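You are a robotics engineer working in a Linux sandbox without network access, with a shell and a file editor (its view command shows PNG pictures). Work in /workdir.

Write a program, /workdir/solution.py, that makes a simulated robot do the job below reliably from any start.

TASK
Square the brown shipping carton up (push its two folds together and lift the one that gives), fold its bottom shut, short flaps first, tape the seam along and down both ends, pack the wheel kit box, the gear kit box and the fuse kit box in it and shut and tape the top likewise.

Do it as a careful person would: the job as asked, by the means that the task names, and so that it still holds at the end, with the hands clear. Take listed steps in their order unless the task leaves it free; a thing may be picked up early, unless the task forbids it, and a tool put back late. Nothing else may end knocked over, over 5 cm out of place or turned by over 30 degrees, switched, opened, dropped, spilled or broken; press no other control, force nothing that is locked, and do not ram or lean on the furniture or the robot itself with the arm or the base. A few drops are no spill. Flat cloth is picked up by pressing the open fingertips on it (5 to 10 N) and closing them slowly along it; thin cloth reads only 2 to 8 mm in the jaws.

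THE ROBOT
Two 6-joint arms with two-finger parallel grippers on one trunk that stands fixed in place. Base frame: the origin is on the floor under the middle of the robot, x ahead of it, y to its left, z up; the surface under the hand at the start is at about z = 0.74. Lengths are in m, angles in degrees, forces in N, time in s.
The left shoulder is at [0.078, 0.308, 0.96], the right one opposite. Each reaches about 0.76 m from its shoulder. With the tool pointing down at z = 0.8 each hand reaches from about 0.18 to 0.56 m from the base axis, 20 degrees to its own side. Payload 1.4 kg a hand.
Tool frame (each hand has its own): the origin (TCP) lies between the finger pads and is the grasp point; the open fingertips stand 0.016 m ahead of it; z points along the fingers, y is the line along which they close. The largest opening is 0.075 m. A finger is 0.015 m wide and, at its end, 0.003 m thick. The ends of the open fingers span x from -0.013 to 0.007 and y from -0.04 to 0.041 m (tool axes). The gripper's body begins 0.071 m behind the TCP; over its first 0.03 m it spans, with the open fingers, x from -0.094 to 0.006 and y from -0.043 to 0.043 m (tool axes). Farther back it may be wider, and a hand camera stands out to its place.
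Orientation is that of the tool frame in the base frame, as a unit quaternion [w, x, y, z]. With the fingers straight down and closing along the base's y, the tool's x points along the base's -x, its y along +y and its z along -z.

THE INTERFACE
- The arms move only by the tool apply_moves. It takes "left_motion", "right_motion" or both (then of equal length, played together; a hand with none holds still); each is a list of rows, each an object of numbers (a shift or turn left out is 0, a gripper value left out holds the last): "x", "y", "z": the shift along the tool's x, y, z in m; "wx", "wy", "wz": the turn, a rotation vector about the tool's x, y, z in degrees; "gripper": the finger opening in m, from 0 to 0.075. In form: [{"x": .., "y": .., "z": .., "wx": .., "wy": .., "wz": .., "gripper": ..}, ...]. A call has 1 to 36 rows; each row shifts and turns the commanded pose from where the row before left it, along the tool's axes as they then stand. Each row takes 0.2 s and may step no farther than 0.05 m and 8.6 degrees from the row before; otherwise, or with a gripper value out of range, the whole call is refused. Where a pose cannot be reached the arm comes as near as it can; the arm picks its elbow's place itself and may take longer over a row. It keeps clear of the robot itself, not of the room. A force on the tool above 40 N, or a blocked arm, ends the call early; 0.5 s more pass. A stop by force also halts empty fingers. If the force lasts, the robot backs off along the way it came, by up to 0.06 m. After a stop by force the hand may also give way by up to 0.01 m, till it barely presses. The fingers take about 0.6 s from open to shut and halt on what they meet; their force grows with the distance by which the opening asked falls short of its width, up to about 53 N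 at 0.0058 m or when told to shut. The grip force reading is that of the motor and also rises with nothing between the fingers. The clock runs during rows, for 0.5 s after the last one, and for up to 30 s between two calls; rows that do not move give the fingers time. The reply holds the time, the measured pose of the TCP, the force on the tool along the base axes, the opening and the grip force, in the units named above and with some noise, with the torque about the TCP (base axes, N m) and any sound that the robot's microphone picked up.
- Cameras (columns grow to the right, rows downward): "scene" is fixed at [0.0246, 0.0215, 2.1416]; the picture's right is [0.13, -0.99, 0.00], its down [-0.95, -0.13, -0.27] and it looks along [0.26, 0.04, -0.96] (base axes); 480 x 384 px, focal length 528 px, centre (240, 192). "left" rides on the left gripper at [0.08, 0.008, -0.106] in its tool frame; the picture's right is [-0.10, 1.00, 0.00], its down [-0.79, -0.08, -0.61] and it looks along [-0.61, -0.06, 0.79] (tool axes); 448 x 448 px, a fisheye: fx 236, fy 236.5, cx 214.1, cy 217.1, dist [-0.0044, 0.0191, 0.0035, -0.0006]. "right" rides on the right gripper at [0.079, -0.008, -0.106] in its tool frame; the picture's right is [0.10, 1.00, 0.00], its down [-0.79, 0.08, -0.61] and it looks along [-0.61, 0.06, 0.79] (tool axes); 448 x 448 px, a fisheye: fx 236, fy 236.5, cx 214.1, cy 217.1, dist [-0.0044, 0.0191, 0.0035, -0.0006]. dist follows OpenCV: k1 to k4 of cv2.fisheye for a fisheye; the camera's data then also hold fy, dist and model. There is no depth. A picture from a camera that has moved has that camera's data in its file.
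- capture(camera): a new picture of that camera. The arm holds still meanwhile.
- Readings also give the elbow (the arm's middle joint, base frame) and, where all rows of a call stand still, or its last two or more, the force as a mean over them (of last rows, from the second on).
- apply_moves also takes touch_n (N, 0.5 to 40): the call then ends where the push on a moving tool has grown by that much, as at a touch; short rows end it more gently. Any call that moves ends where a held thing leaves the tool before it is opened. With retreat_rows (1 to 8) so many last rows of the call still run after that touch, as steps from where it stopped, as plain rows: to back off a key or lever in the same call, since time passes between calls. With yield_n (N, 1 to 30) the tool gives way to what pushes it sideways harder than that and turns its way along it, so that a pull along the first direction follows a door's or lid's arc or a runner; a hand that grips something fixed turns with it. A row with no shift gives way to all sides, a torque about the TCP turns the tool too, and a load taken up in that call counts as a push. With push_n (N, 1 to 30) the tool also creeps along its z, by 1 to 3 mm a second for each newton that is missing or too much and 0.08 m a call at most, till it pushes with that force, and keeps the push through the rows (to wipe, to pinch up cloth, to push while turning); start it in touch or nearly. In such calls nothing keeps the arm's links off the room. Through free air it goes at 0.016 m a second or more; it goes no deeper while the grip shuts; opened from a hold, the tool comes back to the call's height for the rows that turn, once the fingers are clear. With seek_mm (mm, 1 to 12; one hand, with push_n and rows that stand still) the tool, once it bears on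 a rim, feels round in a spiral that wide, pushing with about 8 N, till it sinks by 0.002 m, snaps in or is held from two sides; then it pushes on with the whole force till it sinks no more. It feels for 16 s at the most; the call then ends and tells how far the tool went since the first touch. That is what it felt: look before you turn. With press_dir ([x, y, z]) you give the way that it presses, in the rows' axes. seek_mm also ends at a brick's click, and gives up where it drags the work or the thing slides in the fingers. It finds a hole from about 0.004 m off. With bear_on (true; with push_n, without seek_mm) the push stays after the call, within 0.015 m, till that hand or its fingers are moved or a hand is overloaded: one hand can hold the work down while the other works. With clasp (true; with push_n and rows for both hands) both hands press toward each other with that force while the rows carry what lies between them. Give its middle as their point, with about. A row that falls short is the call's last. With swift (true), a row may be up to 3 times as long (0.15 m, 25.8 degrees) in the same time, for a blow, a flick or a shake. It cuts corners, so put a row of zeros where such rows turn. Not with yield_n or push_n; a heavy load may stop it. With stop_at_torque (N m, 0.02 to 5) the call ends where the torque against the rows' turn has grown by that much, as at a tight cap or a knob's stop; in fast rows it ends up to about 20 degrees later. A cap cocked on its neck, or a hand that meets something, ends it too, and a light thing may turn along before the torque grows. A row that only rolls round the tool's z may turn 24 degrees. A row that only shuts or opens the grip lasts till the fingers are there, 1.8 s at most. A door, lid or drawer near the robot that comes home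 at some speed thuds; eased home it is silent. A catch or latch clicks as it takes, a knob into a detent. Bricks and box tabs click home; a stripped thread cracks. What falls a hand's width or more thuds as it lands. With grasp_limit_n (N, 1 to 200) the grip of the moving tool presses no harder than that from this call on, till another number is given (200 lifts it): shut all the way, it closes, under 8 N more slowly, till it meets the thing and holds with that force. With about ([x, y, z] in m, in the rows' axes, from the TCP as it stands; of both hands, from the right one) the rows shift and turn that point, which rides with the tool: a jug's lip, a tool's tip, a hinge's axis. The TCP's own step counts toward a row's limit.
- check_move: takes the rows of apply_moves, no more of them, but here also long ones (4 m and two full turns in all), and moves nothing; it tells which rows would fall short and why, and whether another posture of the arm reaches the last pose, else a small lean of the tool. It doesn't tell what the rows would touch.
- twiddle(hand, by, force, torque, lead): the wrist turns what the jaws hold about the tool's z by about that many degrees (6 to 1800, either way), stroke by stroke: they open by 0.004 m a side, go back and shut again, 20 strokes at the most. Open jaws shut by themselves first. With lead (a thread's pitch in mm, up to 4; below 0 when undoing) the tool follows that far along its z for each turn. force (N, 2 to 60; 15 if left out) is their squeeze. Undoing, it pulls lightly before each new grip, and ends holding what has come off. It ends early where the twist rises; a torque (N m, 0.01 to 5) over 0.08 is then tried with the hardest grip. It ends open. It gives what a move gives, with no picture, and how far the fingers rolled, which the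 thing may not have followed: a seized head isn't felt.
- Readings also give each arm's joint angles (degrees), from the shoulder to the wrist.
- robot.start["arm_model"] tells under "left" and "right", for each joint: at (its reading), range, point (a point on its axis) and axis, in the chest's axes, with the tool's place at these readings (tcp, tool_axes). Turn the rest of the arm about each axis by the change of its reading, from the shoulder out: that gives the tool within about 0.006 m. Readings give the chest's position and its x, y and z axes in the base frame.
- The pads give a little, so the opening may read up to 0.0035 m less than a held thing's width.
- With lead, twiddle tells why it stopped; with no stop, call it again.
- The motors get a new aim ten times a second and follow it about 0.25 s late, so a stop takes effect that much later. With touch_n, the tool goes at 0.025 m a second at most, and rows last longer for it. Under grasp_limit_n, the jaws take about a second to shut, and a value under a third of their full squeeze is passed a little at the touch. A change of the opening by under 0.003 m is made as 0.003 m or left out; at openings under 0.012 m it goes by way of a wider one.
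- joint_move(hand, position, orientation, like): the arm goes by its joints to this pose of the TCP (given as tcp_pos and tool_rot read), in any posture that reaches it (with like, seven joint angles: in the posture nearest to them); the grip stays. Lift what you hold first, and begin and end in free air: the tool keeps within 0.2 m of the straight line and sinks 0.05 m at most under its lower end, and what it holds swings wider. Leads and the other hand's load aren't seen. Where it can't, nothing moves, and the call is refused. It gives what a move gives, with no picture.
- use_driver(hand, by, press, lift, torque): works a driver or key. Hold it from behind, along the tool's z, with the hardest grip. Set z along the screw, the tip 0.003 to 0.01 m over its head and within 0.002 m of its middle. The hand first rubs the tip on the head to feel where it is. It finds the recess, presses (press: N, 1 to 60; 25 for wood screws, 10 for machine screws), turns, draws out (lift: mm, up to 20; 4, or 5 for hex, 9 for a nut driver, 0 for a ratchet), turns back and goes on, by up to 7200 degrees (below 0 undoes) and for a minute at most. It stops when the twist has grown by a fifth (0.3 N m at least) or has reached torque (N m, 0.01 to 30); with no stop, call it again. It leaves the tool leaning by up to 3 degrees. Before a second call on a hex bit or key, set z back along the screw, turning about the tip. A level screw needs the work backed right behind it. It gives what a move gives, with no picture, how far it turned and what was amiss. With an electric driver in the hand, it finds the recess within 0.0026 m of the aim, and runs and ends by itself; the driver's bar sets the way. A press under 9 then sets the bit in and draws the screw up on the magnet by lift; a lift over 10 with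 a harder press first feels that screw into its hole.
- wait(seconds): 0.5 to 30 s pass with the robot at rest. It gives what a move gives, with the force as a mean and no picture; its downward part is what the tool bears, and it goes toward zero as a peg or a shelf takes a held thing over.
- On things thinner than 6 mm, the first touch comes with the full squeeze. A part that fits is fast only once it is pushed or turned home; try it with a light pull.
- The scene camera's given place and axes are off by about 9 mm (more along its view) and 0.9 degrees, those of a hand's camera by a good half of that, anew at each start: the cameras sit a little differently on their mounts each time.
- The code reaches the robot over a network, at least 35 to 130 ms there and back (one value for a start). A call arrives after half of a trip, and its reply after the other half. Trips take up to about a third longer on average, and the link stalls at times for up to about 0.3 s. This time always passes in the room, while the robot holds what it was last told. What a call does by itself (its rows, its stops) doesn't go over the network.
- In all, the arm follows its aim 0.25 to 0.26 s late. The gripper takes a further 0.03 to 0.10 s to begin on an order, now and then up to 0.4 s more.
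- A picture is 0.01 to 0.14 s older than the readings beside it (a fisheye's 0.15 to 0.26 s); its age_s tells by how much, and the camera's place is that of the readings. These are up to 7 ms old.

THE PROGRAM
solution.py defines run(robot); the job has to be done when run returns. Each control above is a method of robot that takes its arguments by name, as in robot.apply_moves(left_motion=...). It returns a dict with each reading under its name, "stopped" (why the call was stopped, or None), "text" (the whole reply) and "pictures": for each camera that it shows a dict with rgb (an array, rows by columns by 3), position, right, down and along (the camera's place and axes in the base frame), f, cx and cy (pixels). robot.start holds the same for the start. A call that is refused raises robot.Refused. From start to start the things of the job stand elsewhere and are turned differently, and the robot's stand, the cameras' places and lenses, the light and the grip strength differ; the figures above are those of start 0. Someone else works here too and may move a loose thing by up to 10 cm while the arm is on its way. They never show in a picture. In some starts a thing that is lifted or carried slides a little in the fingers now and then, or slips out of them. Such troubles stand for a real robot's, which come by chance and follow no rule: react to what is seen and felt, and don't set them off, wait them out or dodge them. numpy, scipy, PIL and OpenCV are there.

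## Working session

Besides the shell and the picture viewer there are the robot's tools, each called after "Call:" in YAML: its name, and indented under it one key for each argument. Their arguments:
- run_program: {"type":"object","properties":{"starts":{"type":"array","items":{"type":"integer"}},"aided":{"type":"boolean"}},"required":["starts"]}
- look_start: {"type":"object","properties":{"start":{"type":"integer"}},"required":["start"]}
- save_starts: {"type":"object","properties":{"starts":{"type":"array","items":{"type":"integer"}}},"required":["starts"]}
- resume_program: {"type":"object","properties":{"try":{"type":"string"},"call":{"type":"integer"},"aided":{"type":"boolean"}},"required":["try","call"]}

Start 0 reads:
time: 0.0
left_tcp_pos: [0.2852, 0.4229, 0.9962]
left_tool_rot: [-0.007, -0.004, 1.0, 0.002]
left_force: [0.1, -0.4, -0.3]
left_ft_torque: [0.0, 0.02, 0.01]
left_grip_width: 0.075
left_grasp_force: 0.1
left_joint angles: [-24.4, 5.9, 0.0, 94.9, 79.9, 90.5, -23.9]
left_elbow: [0.1031, 0.3191, 1.2231]
right_tcp_pos: [0.3061, -0.3035, 0.9945]
right_tool_rot: [0.003, -0.003, 1.0, -0.007]
right_force: [0.2, -0.4, -0.1]
right_ft_torque: [-0.04, 0.02, 0.01]
right_grip_width: 0.075
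right_grasp_force: 0.1
right_joint angles: [-0.2, 3.7, 0.0, 97.4, 78.6, 90.8, -0.6]
right_elbow: [0.0971, -0.2999, 1.2228]
chest position: [0.0001, -0.0002, 0.9601]
chest axes: [[1.0, 0.0, 0.0], [0.0, 1.0, 0.0], [0.0, 0.0, 1.0]]
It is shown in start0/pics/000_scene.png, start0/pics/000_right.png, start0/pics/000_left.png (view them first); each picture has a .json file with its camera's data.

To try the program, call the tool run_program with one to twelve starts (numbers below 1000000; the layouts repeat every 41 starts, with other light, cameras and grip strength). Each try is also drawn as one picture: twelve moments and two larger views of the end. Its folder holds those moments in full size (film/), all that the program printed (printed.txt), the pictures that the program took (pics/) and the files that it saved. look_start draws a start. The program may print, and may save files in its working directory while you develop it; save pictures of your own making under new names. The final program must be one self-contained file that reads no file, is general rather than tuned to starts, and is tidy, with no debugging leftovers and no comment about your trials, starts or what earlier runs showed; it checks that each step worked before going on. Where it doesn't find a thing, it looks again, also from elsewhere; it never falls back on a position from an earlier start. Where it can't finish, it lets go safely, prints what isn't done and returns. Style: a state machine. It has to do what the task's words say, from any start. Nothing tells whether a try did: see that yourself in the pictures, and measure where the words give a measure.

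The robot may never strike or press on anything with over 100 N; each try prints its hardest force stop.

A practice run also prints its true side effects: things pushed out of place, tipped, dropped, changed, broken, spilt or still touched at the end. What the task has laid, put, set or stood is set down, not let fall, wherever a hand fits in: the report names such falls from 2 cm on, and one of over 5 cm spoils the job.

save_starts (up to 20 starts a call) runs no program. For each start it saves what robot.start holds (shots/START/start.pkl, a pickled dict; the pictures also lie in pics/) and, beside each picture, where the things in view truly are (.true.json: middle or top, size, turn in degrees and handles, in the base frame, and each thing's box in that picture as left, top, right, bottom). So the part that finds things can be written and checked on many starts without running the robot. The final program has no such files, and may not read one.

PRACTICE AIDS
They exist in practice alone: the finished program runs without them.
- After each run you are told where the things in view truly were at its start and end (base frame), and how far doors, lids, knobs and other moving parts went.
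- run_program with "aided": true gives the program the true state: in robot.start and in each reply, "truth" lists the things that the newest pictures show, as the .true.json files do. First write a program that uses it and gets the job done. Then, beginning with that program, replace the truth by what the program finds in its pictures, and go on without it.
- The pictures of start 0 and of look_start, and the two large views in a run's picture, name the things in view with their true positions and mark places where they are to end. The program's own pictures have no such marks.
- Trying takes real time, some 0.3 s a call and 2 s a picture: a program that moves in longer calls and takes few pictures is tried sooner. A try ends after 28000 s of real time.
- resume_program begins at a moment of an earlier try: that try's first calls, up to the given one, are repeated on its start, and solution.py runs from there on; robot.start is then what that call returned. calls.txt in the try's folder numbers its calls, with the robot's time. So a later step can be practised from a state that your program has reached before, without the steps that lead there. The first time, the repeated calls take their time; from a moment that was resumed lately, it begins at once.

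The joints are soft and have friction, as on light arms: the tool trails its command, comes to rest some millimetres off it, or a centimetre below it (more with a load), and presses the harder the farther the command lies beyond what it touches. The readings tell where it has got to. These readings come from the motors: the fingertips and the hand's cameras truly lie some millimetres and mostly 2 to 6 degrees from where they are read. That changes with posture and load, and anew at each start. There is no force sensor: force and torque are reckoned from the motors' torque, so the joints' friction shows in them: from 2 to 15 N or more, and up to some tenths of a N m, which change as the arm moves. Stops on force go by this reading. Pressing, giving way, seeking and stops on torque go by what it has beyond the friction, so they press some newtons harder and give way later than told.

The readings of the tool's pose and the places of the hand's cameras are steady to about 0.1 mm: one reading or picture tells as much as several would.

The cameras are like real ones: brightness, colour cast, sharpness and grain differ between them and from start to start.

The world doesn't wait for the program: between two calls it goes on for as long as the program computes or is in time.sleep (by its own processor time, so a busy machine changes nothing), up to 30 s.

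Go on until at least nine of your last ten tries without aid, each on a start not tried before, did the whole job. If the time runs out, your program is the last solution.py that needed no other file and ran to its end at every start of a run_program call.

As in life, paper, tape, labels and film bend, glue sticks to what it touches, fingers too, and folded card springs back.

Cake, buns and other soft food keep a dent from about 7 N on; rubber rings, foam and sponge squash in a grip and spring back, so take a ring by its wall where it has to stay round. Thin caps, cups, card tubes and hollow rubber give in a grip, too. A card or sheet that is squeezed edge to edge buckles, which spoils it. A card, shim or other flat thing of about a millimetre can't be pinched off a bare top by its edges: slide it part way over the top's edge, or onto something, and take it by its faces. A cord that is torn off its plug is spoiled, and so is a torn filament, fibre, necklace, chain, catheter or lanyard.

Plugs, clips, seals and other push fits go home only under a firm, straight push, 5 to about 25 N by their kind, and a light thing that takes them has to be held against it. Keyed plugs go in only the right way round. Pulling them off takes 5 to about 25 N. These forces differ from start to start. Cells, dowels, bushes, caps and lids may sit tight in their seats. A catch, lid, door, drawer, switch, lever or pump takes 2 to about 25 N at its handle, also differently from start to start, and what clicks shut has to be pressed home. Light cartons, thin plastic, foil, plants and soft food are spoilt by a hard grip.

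```bash
cd /workdir; ls -laR . | head -50; nproc; free -g; python3 -c "import sys, numpy, scipy, cv2, PIL; print(sys.version, numpy.__version__, scipy.__version__, cv2.__version__, PIL.__version__)"; for f in start0/pics/*.json; do echo $f; cat $f; echo; done
```

```text
.:
total 16
drwxr-xr-x  4 agent agent 4096 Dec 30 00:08 .
drwxr-xr-x 22 root  root  4096 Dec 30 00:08 ..
drwxr-xr-x  2 agent agent 4096 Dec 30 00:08 pics
drwxr-xr-x  3 agent agent 4096 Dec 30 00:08 start0

./pics:
total 8
drwxr-xr-x 2 agent agent 4096 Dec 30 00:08 .
drwxr-xr-x 4 agent agent 4096 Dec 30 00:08 ..

./start0:
total 12
drwxr-xr-x 3 agent agent 4096 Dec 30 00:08 .
drwxr-xr-x 4 agent agent 4096 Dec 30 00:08 ..
drwxr-xr-x 2 agent agent 4096 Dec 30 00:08 pics

./start0/pics:
total 916
drwxr-xr-x 2 agent agent   4096 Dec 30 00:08 .
drwxr-xr-x 3 agent agent   4096 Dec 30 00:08 ..
-rw-r--r-- 1 agent agent    275 Jan  1  1970 000_left.json
-rw-r--r-- 1 agent agent 296664 Jan  1  1970 000_left.png
-rw-r--r-- 1 agent agent    275 Jan  1  1970 000_right.json
-rw-r--r-- 1 agent agent 327295 Jan  1  1970 000_right.png
-rw-r--r-- 1 agent agent    196 Jan  1  1970 000_scene.json
-rw-r--r-- 1 agent agent 287910 Jan  1  1970 000_scene.png
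2
               total        used        free      shared  buff/cache   available
Mem:               3           0           3           0           0           3
Swap:              0           0           0
3.13.15 (main, Aug  5 2026, 12:25:43) [GCC 15.3.0] 2.3.5 1.16.1 4.12.0 12.3.0
start0/pics/000_left.json
{"position": [0.2069, 0.4298, 1.1039], "right": [0.0889, 0.996, 0.0014], "down": [0.7957, -0.0719, 0.6014], "along": [0.5992, -0.0524, -0.7989], "f": 236.0, "cx": 214.1, "cy": 217.1, "fy": 236.5, "dist": [-0.0044, 0.0191, 0.0035, -0.0006], "model": "fisheye", "age_s": 0.189}
start0/pics/000_right.json
{"position": [0.2262, -0.3107, 1.1002], "right": [-0.105, 0.9944, -0.0144], "down": [0.7827, 0.0916, 0.6156], "along": [0.6134, 0.0534, -0.788], "f": 236.0, "cx": 214.1, "cy": 217.1, "fy": 236.5, "dist": [-0.0044, 0.0191, 0.0035, -0.0006], "model": "fisheye", "age_s": 0.159}
start0/pics/000_scene.json
{"position": [0.0246, 0.0215, 2.1416], "right": [0.1347, -0.9909, 0.0], "down": [-0.9549, -0.1298, -0.267], "along": [0.2646, 0.036, -0.9637], "f": 527.5, "cx": 240.0, "cy": 192.0, "age_s": 0.084}
```

View /workdir/start0/pics/000_scene.png

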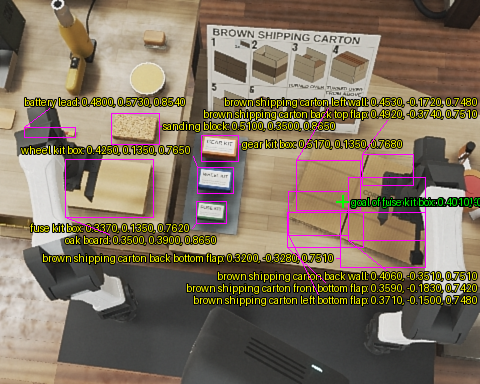

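View /workdir/start0/pics/000_right.png

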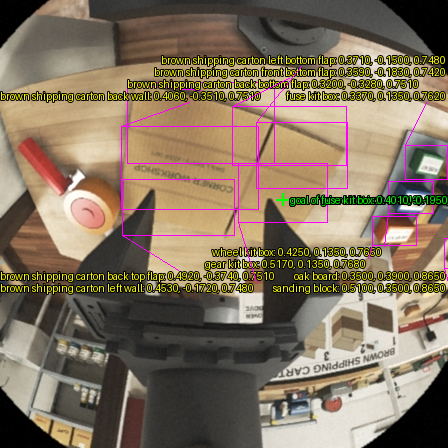

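View /workdir/start0/pics/000_left.png

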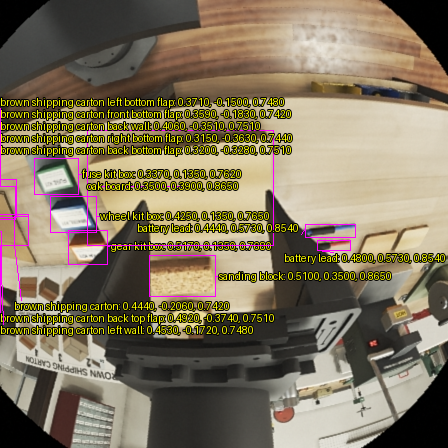

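Call:
save_starts:
  starts: [0,1,2,3,4,5,6,7,8,9,10,11,12,13,14,15,16,17,18,19]

```text
shots/0: start.pkl, pics/000_scene.true.json, pics/000_right.true.json, pics/000_left.true.json
shots/1: start.pkl, pics/000_scene.true.json, pics/000_right.true.json, pics/000_left.true.json
shots/2: start.pkl, pics/000_scene.true.json, pics/000_right.true.json, pics/000_left.true.json
shots/3: start.pkl, pics/000_scene.true.json, pics/000_right.true.json, pics/000_left.true.json
shots/4: start.pkl, pics/000_scene.true.json, pics/000_right.true.json, pics/000_left.true.json
shots/5: start.pkl, pics/000_scene.true.json, pics/000_right.true.json, pics/000_left.true.json
shots/6: start.pkl, pics/000_scene.true.json, pics/000_right.true.json, pics/000_left.true.json
shots/7: start.pkl, pics/000_scene.true.json, pics/000_right.true.json, pics/000_left.true.json
shots/8: start.pkl, pics/000_scene.true.json, pics/000_right.true.json, pics/000_left.true.json
shots/9: start.pkl, pics/000_scene.true.json, pics/000_right.true.json, pics/000_left.true.json
shots/10: start.pkl, pics/000_scene.true.json, pics/000_right.true.json, pics/000_left.true.json
shots/11: start.pkl, pics/000_scene.true.json, pics/000_right.true.json, pics/000_left.true.json
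shots/12: start.pkl, pics/000_scene.true.json, pics/000_right.true.json, pics/000_left.true.json
shots/13: start.pkl, pics/000_scene.true.json, pics/000_right.true.json, pics/000_left.true.json
shots/14: start.pkl, pics/000_scene.true.json, pics/000_right.true.json, pics/000_left.true.json
shots/15: start.pkl, pics/000_scene.true.json, pics/000_right.true.json, pics/000_left.true.json
shots/16: start.pkl, pics/000_scene.true.json, pics/000_right.true.json, pics/000_left.true.json
shots/17: start.pkl, pics/000_scene.true.json, pics/000_right.true.json, pics/000_left.true.json
shots/18: start.pkl, pics/000_scene.true.json, pics/000_right.true.json, pics/000_left.true.json
shots/19: start.pkl, pics/000_scene.true.json, pics/000_right.true.json, pics/000_left.true.json
```

```bash
cd /workdir; ls -R shots/0; cat shots/0/pics/000_scene.true.json; echo; cat shots/0/pics/000_right.true.json; echo; python3 -c "
import pickle
s=pickle.load(open('shots/0/start.pkl','rb'))
for k,v in s.items():
    if k=='pictures':
        for c,p in v.items(): print(c,{a:(b.shape if hasattr(b,'shape') and b.size>10 else b) for a,b in p.items()})
    else: print(k,':',v)
"
```

```text
shots/0:
pics
start.pkl

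shots/0/pics:
000_left.json
000_left.png
000_left.true.json
000_right.json
000_right.png
000_right.true.json
000_scene.json
000_scene.png
000_scene.true.json
{"time_s": 0.0, "things": [{"name": "brown shipping carton", "centre": [0.444, -0.206, 0.742], "size": [0.22, 0.101, 0.004], "yaw": -105.0, "tilt": 0, "foot_top_z": [0.74, 0.743]}, {"name": "wheel kit box", "centre": [0.425, 0.135, 0.765], "size": [0.09, 0.055, 0.034], "yaw": -90.0, "tilt": 0, "foot_top_z": [0.748, 0.782], "box": [197, 167, 233, 193]}, {"name": "brown shipping carton inside", "top": [0.401, -0.195, 0.818], "size": [0.208, 0.138], "yaw": -105.0}, {"name": "gear kit box", "centre": [0.517, 0.135, 0.768], "size": [0.095, 0.052, 0.04], "yaw": -90.0, "tilt": 0, "foot_top_z": [0.748, 0.788], "box": [201, 135, 238, 161]}, {"name": "fuse kit box", "centre": [0.337, 0.135, 0.762], "size": [0.075, 0.045, 0.028], "yaw": -90.0, "tilt": 0, "foot_top_z": [0.748, 0.776], "box": [196, 201, 226, 223]}, {"name": "oak board", "centre": [0.35, 0.39, 0.865], "size": [0.2, 0.13, 0.03], "yaw": -90.0, "tilt": 0, "foot_top_z": [0.85, 0.88], "box": [65, 159, 153, 217]}, {"name": "brown shipping carton back bottom flap", "centre": [0.32, -0.328, 0.751], "handles": [[0.282, -0.355, 0.751]], "moves": "turns", "axis": [-0.26, -0.97, 0.0], "pivot": [0.357, -0.338, 0.751], "now": 0.0, "shut_open": [90.0, 0.0], "box": [340, 212, 425, 267]}, {"name": "battery lead", "centre": [0.444, 0.573, 0.854], "size": [0.134, 0.013, 0.008], "yaw": -90.0, "tilt": 0, "foot_top_z": [0.85, 0.858]}, {"name": "brown shipping carton right bottom flap", "centre": [0.315, -0.363, 0.744], "handles": [[0.292, -0.332, 0.744]], "moves": "turns", "axis": [0.26, 0.97, -0.03], "pivot": [0.352, -0.373, 0.744], "now": -0.0, "shut_open": [90.0, 0.0]}, {"name": "brown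 shipping carton back wall", "centre": [0.406, -0.351, 0.751], "moves": "turns", "axis": [-0.97, 0.26, 0.0], "pivot": [0.378, -0.457, 0.749], "now": 178.0, "shut_open": [90.0, 0.0], "box": [348, 177, 425, 240]}, {"name": "sanding block", "centre": [0.51, 0.35, 0.865], "size": [0.11, 0.062, 0.03], "yaw": -90.0, "tilt": 0, "foot_top_z": [0.85, 0.88], "box": [111, 113, 159, 144]}, {"name": "battery lead", "centre": [0.48, 0.573, 0.854], "size": [0.134, 0.013, 0.008], "yaw": -90.0, "tilt": 0, "foot_top_z": [0.85, 0.858], "box": [24, 127, 75, 137]}, {"name": "brown shipping carton front bottom flap", "centre": [0.359, -0.183, 0.742], "handles": [[0.339, -0.141, 0.742]], "moves": "turns", "axis": [0.26, 0.97, 0.0], "pivot": [0.395, -0.193, 0.742], "now": 0.0, "shut_open": [90.0, 0.0], "box": [287, 212, 363, 247]}, {"name": "brown shipping carton left bottom flap", "centre": [0.371, -0.15, 0.748], "handles": [[0.336, -0.166, 0.749]], "moves": "turns", "axis": [-0.26, -0.97, 0.03], "pivot": [0.408, -0.16, 0.748], "now": 0.0, "shut_open": [90.0, 0.0], "box": [288, 191, 348, 235]}, {"name": "brown shipping carton back top flap", "centre": [0.492, -0.374, 0.751], "handles": [[0.521, -0.382, 0.751]], "moves": "turns", "axis": [0.26, 0.97, 0.0], "pivot": [0.455, -0.364, 0.751], "now": 0.0, "shut_open": [90.0, 0.0], "box": [362, 154, 413, 185]}, {"name": "brown shipping carton left wall", "centre": [0.453, -0.172, 0.748], "moves": "turns", "axis": [-0.97, 0.26, 0.0], "pivot": [0.434, -0.245, 0.749], "now": 2.0, "shut_open": [90.0, 0.0], "box": [296, 160, 360, 210]}]}
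{"time_s": 0.0, "things": [{"name": "brown shipping carton", "centre": [0.444, -0.206, 0.742], "size": [0.22, 0.101, 0.004], "yaw": -105.0, "tilt": 0, "foot_top_z": [0.74, 0.743]}, {"name": "wheel kit box", "centre": [0.425, 0.135, 0.765], "size": [0.09, 0.055, 0.034], "yaw": -90.0, "tilt": 0, "foot_top_z": [0.748, 0.782], "box": [388, 181, 433, 213]}, {"name": "brown shipping carton inside", "top": [0.401, -0.195, 0.818], "size": [0.208, 0.138], "yaw": -105.0}, {"name": "gear kit box", "centre": [0.517, 0.135, 0.768], "size": [0.095, 0.052, 0.04], "yaw": -90.0, "tilt": 0, "foot_top_z": [0.748, 0.788], "box": [372, 216, 416, 245]}, {"name": "fuse kit box", "centre": [0.337, 0.135, 0.762], "size": [0.075, 0.045, 0.028], "yaw": -90.0, "tilt": 0, "foot_top_z": [0.748, 0.776], "box": [405, 145, 447, 179]}, {"name": "oak board", "centre": [0.35, 0.39, 0.865], "size": [0.2, 0.13, 0.03], "yaw": -90.0, "tilt": 0, "foot_top_z": [0.85, 0.88], "box": [471, 189, 490, 230]}, {"name": "brown shipping carton back bottom flap", "centre": [0.32, -0.328, 0.751], "handles": [[0.282, -0.355, 0.751]], "moves": "turns", "axis": [-0.26, -0.97, 0.0], "pivot": [0.357, -0.338, 0.751], "now": 0.0, "shut_open": [90.0, 0.0], "box": [127, 82, 274, 163]}, {"name": "battery lead", "centre": [0.444, 0.573, 0.854], "size": [0.134, 0.013, 0.008], "yaw": -90.0, "tilt": 0, "foot_top_z": [0.85, 0.858]}, {"name": "brown shipping carton right bottom flap", "centre": [0.315, -0.363, 0.744], "handles": [[0.292, -0.332, 0.744]], "moves": "turns", "axis": [0.26, 0.97, -0.03], "pivot": [0.352, -0.373, 0.744], "now": -0.0, "shut_open": [90.0, 0.0]}, {"name": "brown shipping carton back wall", "centre": [0.406, -0.351, 0.751], "moves": "turns", "axis": [-0.97, 0.26, 0.0], "pivot": [0.378, -0.457, 0.749], "now": 178.0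, "shut_open": [90.0, 0.0], "box": [121, 126, 258, 209]}, {"name": "sanding block", "centre": [0.51, 0.35, 0.865], "size": [0.11, 0.062, 0.03], "yaw": -90.0, "tilt": 0, "foot_top_z": [0.85, 0.88], "box": [444, 238, 483, 268]}, {"name": "battery lead", "centre": [0.48, 0.573, 0.854], "size": [0.134, 0.013, 0.008], "yaw": -90.0, "tilt": 0, "foot_top_z": [0.85, 0.858]}, {"name": "brown shipping carton front bottom flap", "centre": [0.359, -0.183, 0.742], "handles": [[0.339, -0.141, 0.742]], "moves": "turns", "axis": [0.26, 0.97, 0.0], "pivot": [0.395, -0.193, 0.742], "now": 0.0, "shut_open": [90.0, 0.0], "box": [232, 106, 346, 165]}, {"name": "brown shipping carton left bottom flap", "centre": [0.371, -0.15, 0.748], "handles": [[0.336, -0.166, 0.749]], "moves": "turns", "axis": [-0.26, -0.97, 0.03], "pivot": [0.408, -0.16, 0.748], "now": 0.0, "shut_open": [90.0, 0.0], "box": [256, 122, 347, 188]}, {"name": "brown shipping carton back top flap", "centre": [0.492, -0.374, 0.751], "handles": [[0.521, -0.382, 0.751]], "moves": "turns", "axis": [0.26, 0.97, 0.0], "pivot": [0.455, -0.364, 0.751], "now": 0.0, "shut_open": [90.0, 0.0], "box": [122, 179, 234, 235]}, {"name": "brown shipping carton left wall", "centre": [0.453, -0.172, 0.748], "moves": "turns", "axis": [-0.97, 0.26, 0.0], "pivot": [0.434, -0.245, 0.749], "now": 2.0, "shut_open": [90.0, 0.0], "box": [238, 163, 327, 222]}]}
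stopped : None
text : time: 0.0
left_tcp_pos: [0.2852, 0.4229, 0.9962]
left_tool_rot: [-0.007, -0.004, 1.0, 0.002]
left_force: [0.1, -0.4, -0.3]
left_ft_torque: [0.0, 0.02, 0.01]
left_grip_width: 0.075
left_grasp_force: 0.1
left_joint angles: [-24.4, 5.9, 0.0, 94.9, 79.9, 90.5, -23.9]
left_elbow: [0.1031, 0.3191, 1.2231]
right_tcp_pos: [0.3061, -0.3035, 0.9945]
right_tool_rot: [0.003, -0.003, 1.0, -0.007]
right_force: [0.2, -0.4, -0.1]
right_ft_torque: [-0.04, 0.02, 0.01]
right_grip_width: 0.075
right_grasp_force: 0.1
right_joint angles: [-0.2, 3.7, 0.0, 97.4, 78.6, 90.8, -0.6]
right_elbow: [0.0971, -0.2999, 1.2228]
chest position: [0.0001, -0.0002, 0.9601]
chest axes: [[1.0, 0.0, 0.0], [0.0, 1.0, 0.0], [0.0, 0.0, 1.0]]
time : 0.0
left_tcp_pos : [0.2852, 0.4229, 0.9962]
left_tool_rot : [-0.007, -0.004, 1.0, 0.002]
left_force : [0.1, -0.4, -0.3]
left_ft_torque : [0.0, 0.02, 0.01]
left_grip_width : 0.075
left_grasp_force : 0.1
left_joint angles : [-24.4, 5.9, 0.0, 94.9, 79.9, 90.5, -23.9]
left_elbow : [0.1031, 0.3191, 1.2231]
right_tcp_pos : [0.3061, -0.3035, 0.9945]
right_tool_rot : [0.003, -0.003, 1.0, -0.007]
right_force : [0.2, -0.4, -0.1]
right_ft_torque : [-0.04, 0.02, 0.01]
right_grip_width : 0.075
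right_grasp_force : 0.1
right_joint angles : [-0.2, 3.7, 0.0, 97.4, 78.6, 90.8, -0.6]
right_elbow : [0.0971, -0.2999, 1.2228]
chest position : [0.0001, -0.0002, 0.9601]
chest axes : [[1.0, 0.0, 0.0], [0.0, 1.0, 0.0], [0.0, 0.0, 1.0]]
scene {'position': array([0.0246, 0.0215, 2.1416]), 'right': array([ 0.1347, -0.9909,  0.    ]), 'down': array([-0.9549, -0.1298, -0.267 ]), 'along': array([ 0.2646,  0.036 , -0.9637]), 'f': 527.5, 'cx': 240.0, 'cy': 192.0, 'age_s': 0.084, 'rgb': (384, 480, 3)}
right {'position': array([ 0.2262, -0.3107,  1.1002]), 'right': array([-0.105 ,  0.9944, -0.0144]), 'down': array([0.7827, 0.0916, 0.6156]), 'along': array([ 0.6134,  0.0534, -0.788 ]), 'f': 236.0, 'cx': 214.1, 'cy': 217.1, 'fy': 236.5, 'dist': array([-0.0044,  0.0191,  0.0035, -0.0006]), 'model': 'fisheye', 'age_s': 0.159, 'rgb': (448, 448, 3)}
left {'position': array([0.2069, 0.4298, 1.1039]), 'right': array([0.0889, 0.996 , 0.0014]), 'down': array([ 0.7957, -0.0719,  0.6014]), 'along': array([ 0.5992, -0.0524, -0.7989]), 'f': 236.0, 'cx': 214.1, 'cy': 217.1, 'fy': 236.5, 'dist': array([-0.0044,  0.0191,  0.0035, -0.0006]), 'model': 'fisheye', 'age_s': 0.189, 'rgb': (448, 448, 3)}
arm_model : {'left': {'at': [-24.37, 5.89, 0.0, 94.9, 79.89, 90.49, -23.89], 'range': [[-148.0, 173.0], [-88.0, 118.0], [0.0, 0.0], [2.0, 175.0], [-88.0, 88.0], [2.0, 178.0], [-118.0, 118.0]], 'point': [[0.06, 0.3, -0.0409], [0.0782, 0.3082, 0.0], [0.0782, 0.3082, 0.0], [0.1029, 0.3194, 0.2626], [0.3324, 0.4234, 0.2757], [0.3675, 0.4393, 0.2012], [0.3311, 0.4231, 0.1664]], 'axis': [[0.0, 0.0, -1.0], [-0.4126, 0.9109, 0.0], [0.0, 0.0, 0.0], [-0.4126, 0.9109, 0.0], [-0.4126, 0.9109, 0.0], [0.9108, 0.4126, -0.0119], [0.0144, -0.0029, 0.9999]], 'slides': [False, False, False, False, False, False, False], 'tcp':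 [0.2852, 0.4231, 0.036], 'tool_axes': [[-0.9999, -0.0083, 0.0143], [-0.0083, 1.0, 0.003], [-0.0144, 0.0029, -0.9999]]}, 'right': {'at': [-0.18, 3.68, 0.0, 97.44, 78.6, 90.76, -0.6], 'range': [[-148.0, 173.0], [-88.0, 118.0], [0.0, 0.0], [2.0, 175.0], [-88.0, 88.0], [2.0, 178.0], [-118.0, 118.0]], 'point': [[0.06, -0.3, -0.0409], [0.08, -0.3, 0.0], [0.08, -0.3, 0.0], [0.0969, -0.3001, 0.2635], [0.3489, -0.3009, 0.2751], [0.3888, -0.301, 0.2013], [0.3495, -0.3014, 0.1658]], 'axis': [[0.0, 0.0, 1.0], [0.0031, 1.0, 0.0], [0.0, 0.0, 0.0], [0.0031, 1.0, 0.0], [0.0031, 1.0, 0.0], [-1.0, 0.0031, -0.0049], [0.0048, -0.0133, -0.9999]], 'slides': [False, False, False, False, False, False, False], 'tcp': [0.3061, -0.3034, 0.0346], 'tool_axes': [[-1.0, -0.0075, -0.0047], [-0.0074, 0.9999, -0.0133], [0.0048, -0.0133, -0.9999]]}}
```

```bash
cd /workdir; mkdir -p v; cat > tools_view.py <<'EOF'
import sys, cv2, numpy as np
def up(path, out, s=3, crop=None):
    im=cv2.imread(path)
    if crop: im=im[crop[1]:crop[3],crop[0]:crop[2]]
    cv2.imwrite(out, cv2.resize(im,None,fx=s,fy=s,interpolation=cv2.INTER_CUBIC))
def grid(paths,out,cols=3,s=1.0,crop=None,labels=None):
    ims=[]
    for i,p in enumerate(paths):
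        im=cv2.imread(p) if isinstance(p,str) else p
        if crop: im=im[crop[1]:crop[3],crop[0]:crop[2]]
        im=cv2.resize(im,None,fx=s,fy=s,interpolation=cv2.INTER_CUBIC if s>1 else cv2.INTER_AREA)
        l=labels[i] if labels else (p[-22:] if isinstance(p,str) else str(i))
        cv2.putText(im,str(l),(3,14),0,0.45,(0,0,0),3);cv2.putText(im,str(l),(3,14),0,0.45,(0,255,255),1)
        ims.append(im)
    h=max(i.shape[0] for i in ims); w=max(i.shape[1] for i in ims)
    rows=(len(ims)+cols-1)//cols
    G=np.zeros((rows*h,cols*w,3),np.uint8)
    for i,im in enumerate(ims):
        r,c=divmod(i,cols); G[r*h:r*h+im.shape[0],c*w:c*w+im.shape[1]]=im
    cv2.imwrite(out,G)
EOF
python3 -c "
from tools_view import *
up('shots/0/pics/000_scene.png','v/a.png',3)
up('shots/0/pics/000_right.png','v/b.png',2.5)
grid(['shots/%d/pics/000_scene.png'%i for i in range(1,13)],'v/c.png',4,1.0,labels=list(range(1,13)))
"
```

```text
(no output)
```

View /workdir/v/a.png

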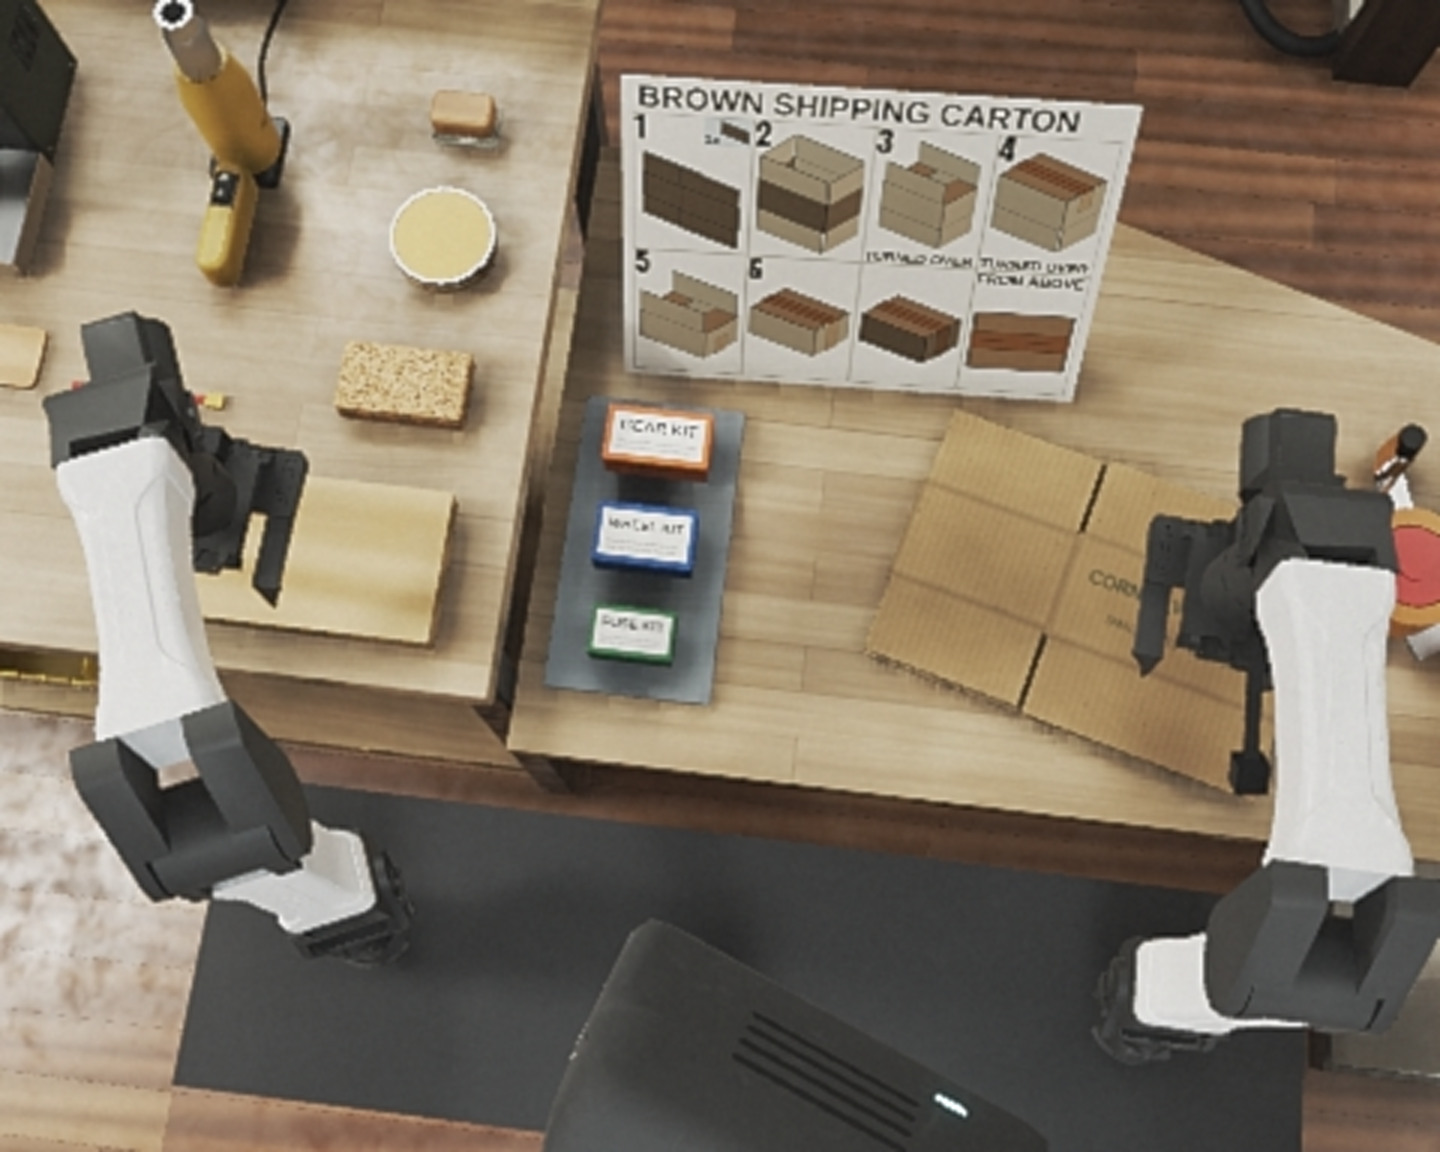

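View /workdir/v/b.png

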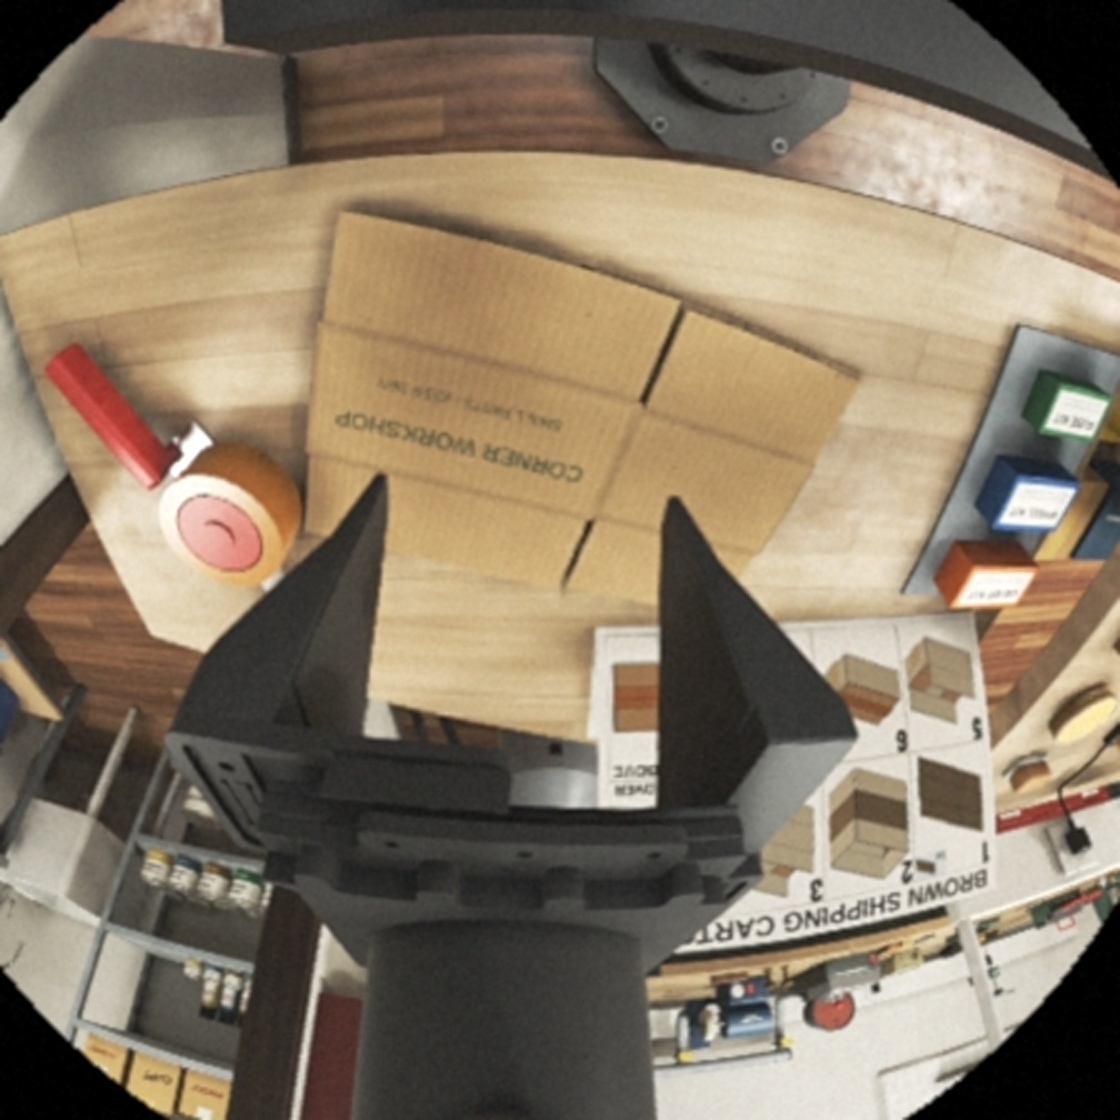

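View /workdir/v/c.png

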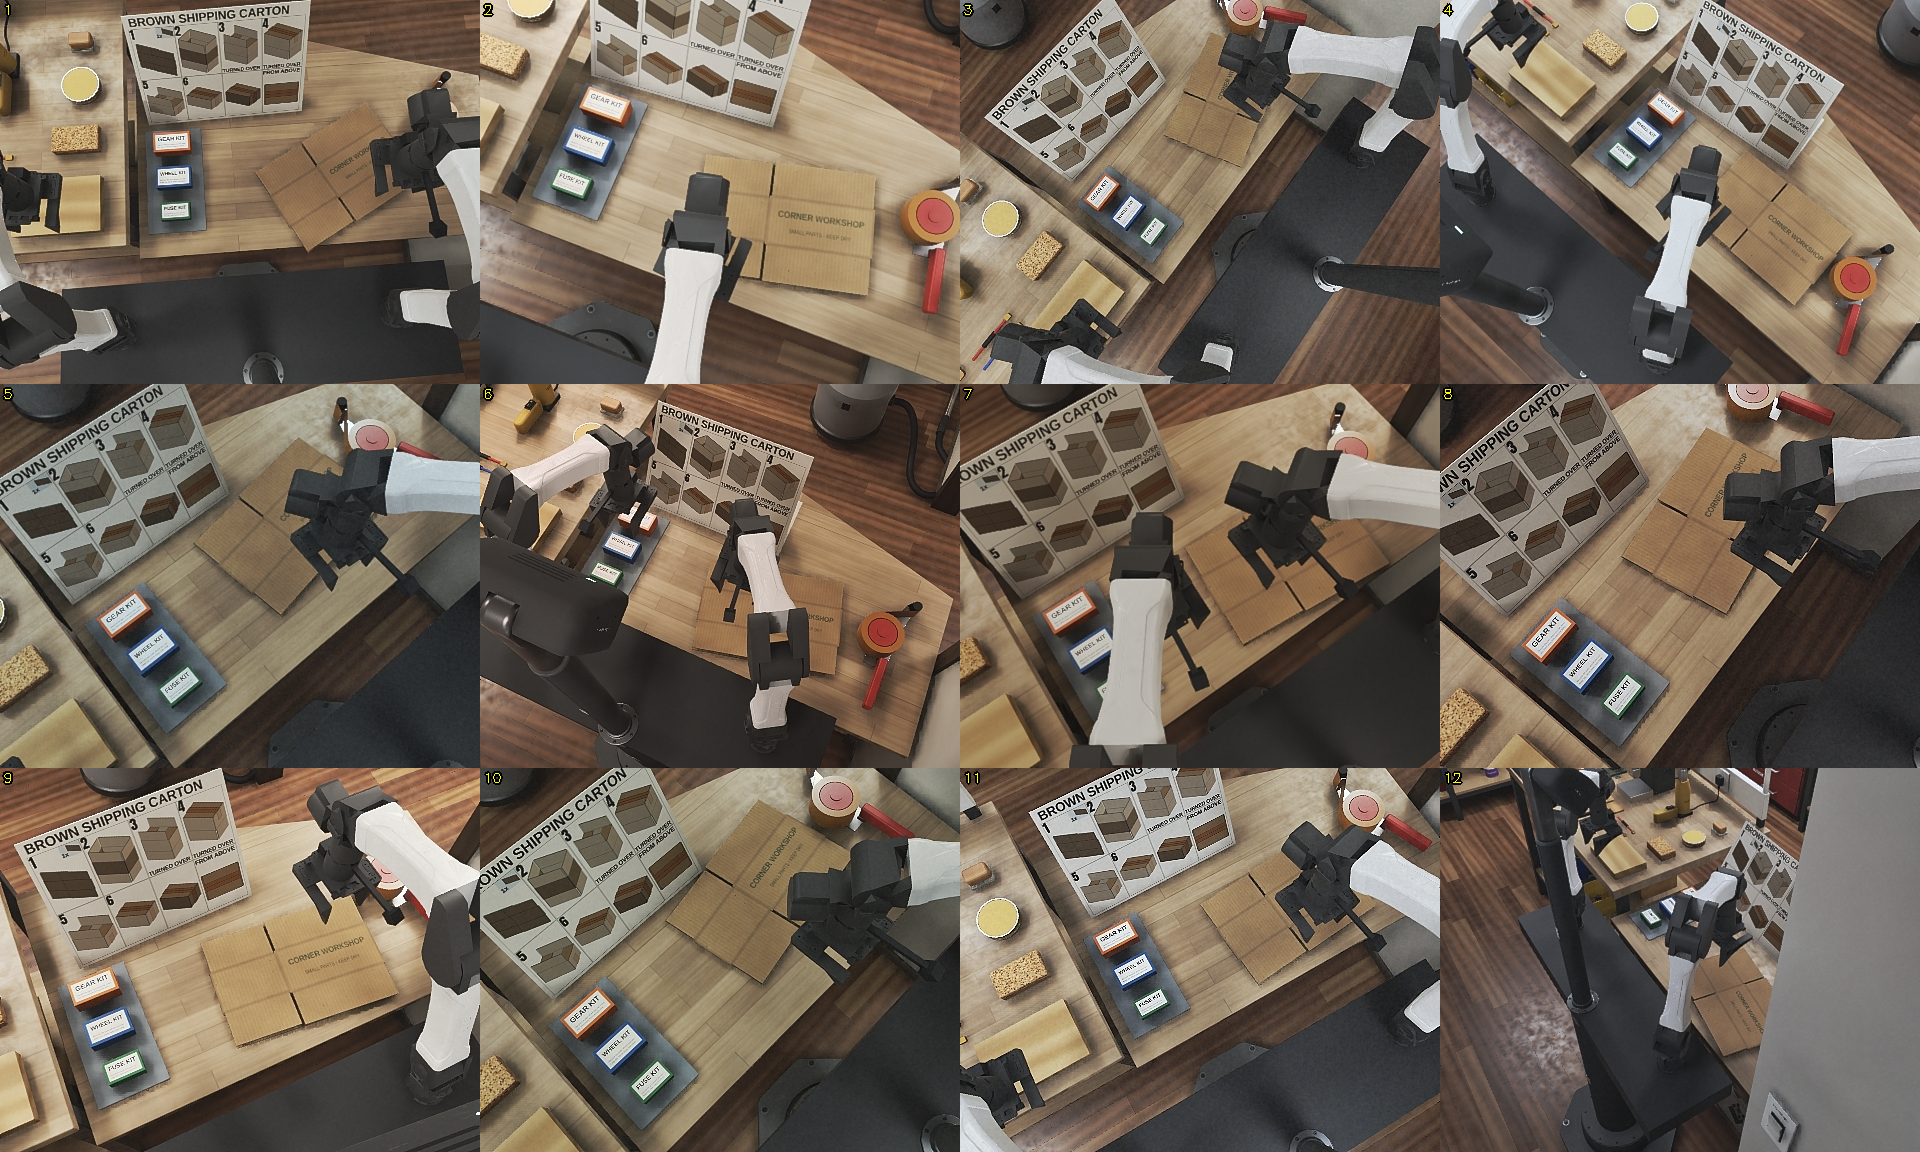

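Call:
save_starts:
  starts: [20,21,22,23,24,25,26,27,28,29,30,31,32,33,34,35,36,37,38,39]

```text
shots/20: start.pkl, pics/000_scene.true.json, pics/000_right.true.json, pics/000_left.true.json
shots/21: start.pkl, pics/000_scene.true.json, pics/000_right.true.json, pics/000_left.true.json
shots/22: start.pkl, pics/000_scene.true.json, pics/000_right.true.json, pics/000_left.true.json
shots/23: start.pkl, pics/000_scene.true.json, pics/000_right.true.json, pics/000_left.true.json
shots/24: start.pkl, pics/000_scene.true.json, pics/000_right.true.json, pics/000_left.true.json
shots/25: start.pkl, pics/000_scene.true.json, pics/000_right.true.json, pics/000_left.true.json
shots/26: start.pkl, pics/000_scene.true.json, pics/000_right.true.json, pics/000_left.true.json
shots/27: start.pkl, pics/000_scene.true.json, pics/000_right.true.json, pics/000_left.true.json
shots/28: start.pkl, pics/000_scene.true.json, pics/000_right.true.json, pics/000_left.true.json
shots/29: start.pkl, pics/000_scene.true.json, pics/000_right.true.json, pics/000_left.true.json
shots/30: start.pkl, pics/000_scene.true.json, pics/000_right.true.json, pics/000_left.true.json
shots/31: start.pkl, pics/000_scene.true.json, pics/000_right.true.json, pics/000_left.true.json
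shots/32: start.pkl, pics/000_scene.true.json, pics/000_right.true.json, pics/000_left.true.json
shots/33: start.pkl, pics/000_scene.true.json, pics/000_right.true.json, pics/000_left.true.json
shots/34: start.pkl, pics/000_scene.true.json, pics/000_right.true.json, pics/000_left.true.json
shots/35: start.pkl, pics/000_scene.true.json, pics/000_right.true.json, pics/000_left.true.json
shots/36: start.pkl, pics/000_scene.true.json, pics/000_right.true.json, pics/000_left.true.json
shots/37: start.pkl, pics/000_scene.true.json, pics/000_right.true.json, pics/000_left.true.json
shots/38: start.pkl, pics/000_scene.true.json, pics/000_right.true.json, pics/000_left.true.json
shots/39: start.pkl, pics/000_scene.true.json, pics/000_right.true.json, pics/000_left.true.json
```

Call:
save_starts:
  starts: [40,41,42,43,82,83]

```text
shots/40: start.pkl, pics/000_scene.true.json, pics/000_right.true.json, pics/000_left.true.json
shots/41: start.pkl, pics/000_scene.true.json, pics/000_right.true.json, pics/000_left.true.json
shots/42: start.pkl, pics/000_scene.true.json, pics/000_right.true.json, pics/000_left.true.json
shots/43: start.pkl, pics/000_scene.true.json, pics/000_right.true.json, pics/000_left.true.json
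shots/82: start.pkl, pics/000_scene.true.json, pics/000_right.true.json, pics/000_left.true.json
shots/83: start.pkl, pics/000_scene.true.json, pics/000_right.true.json, pics/000_left.true.json
```

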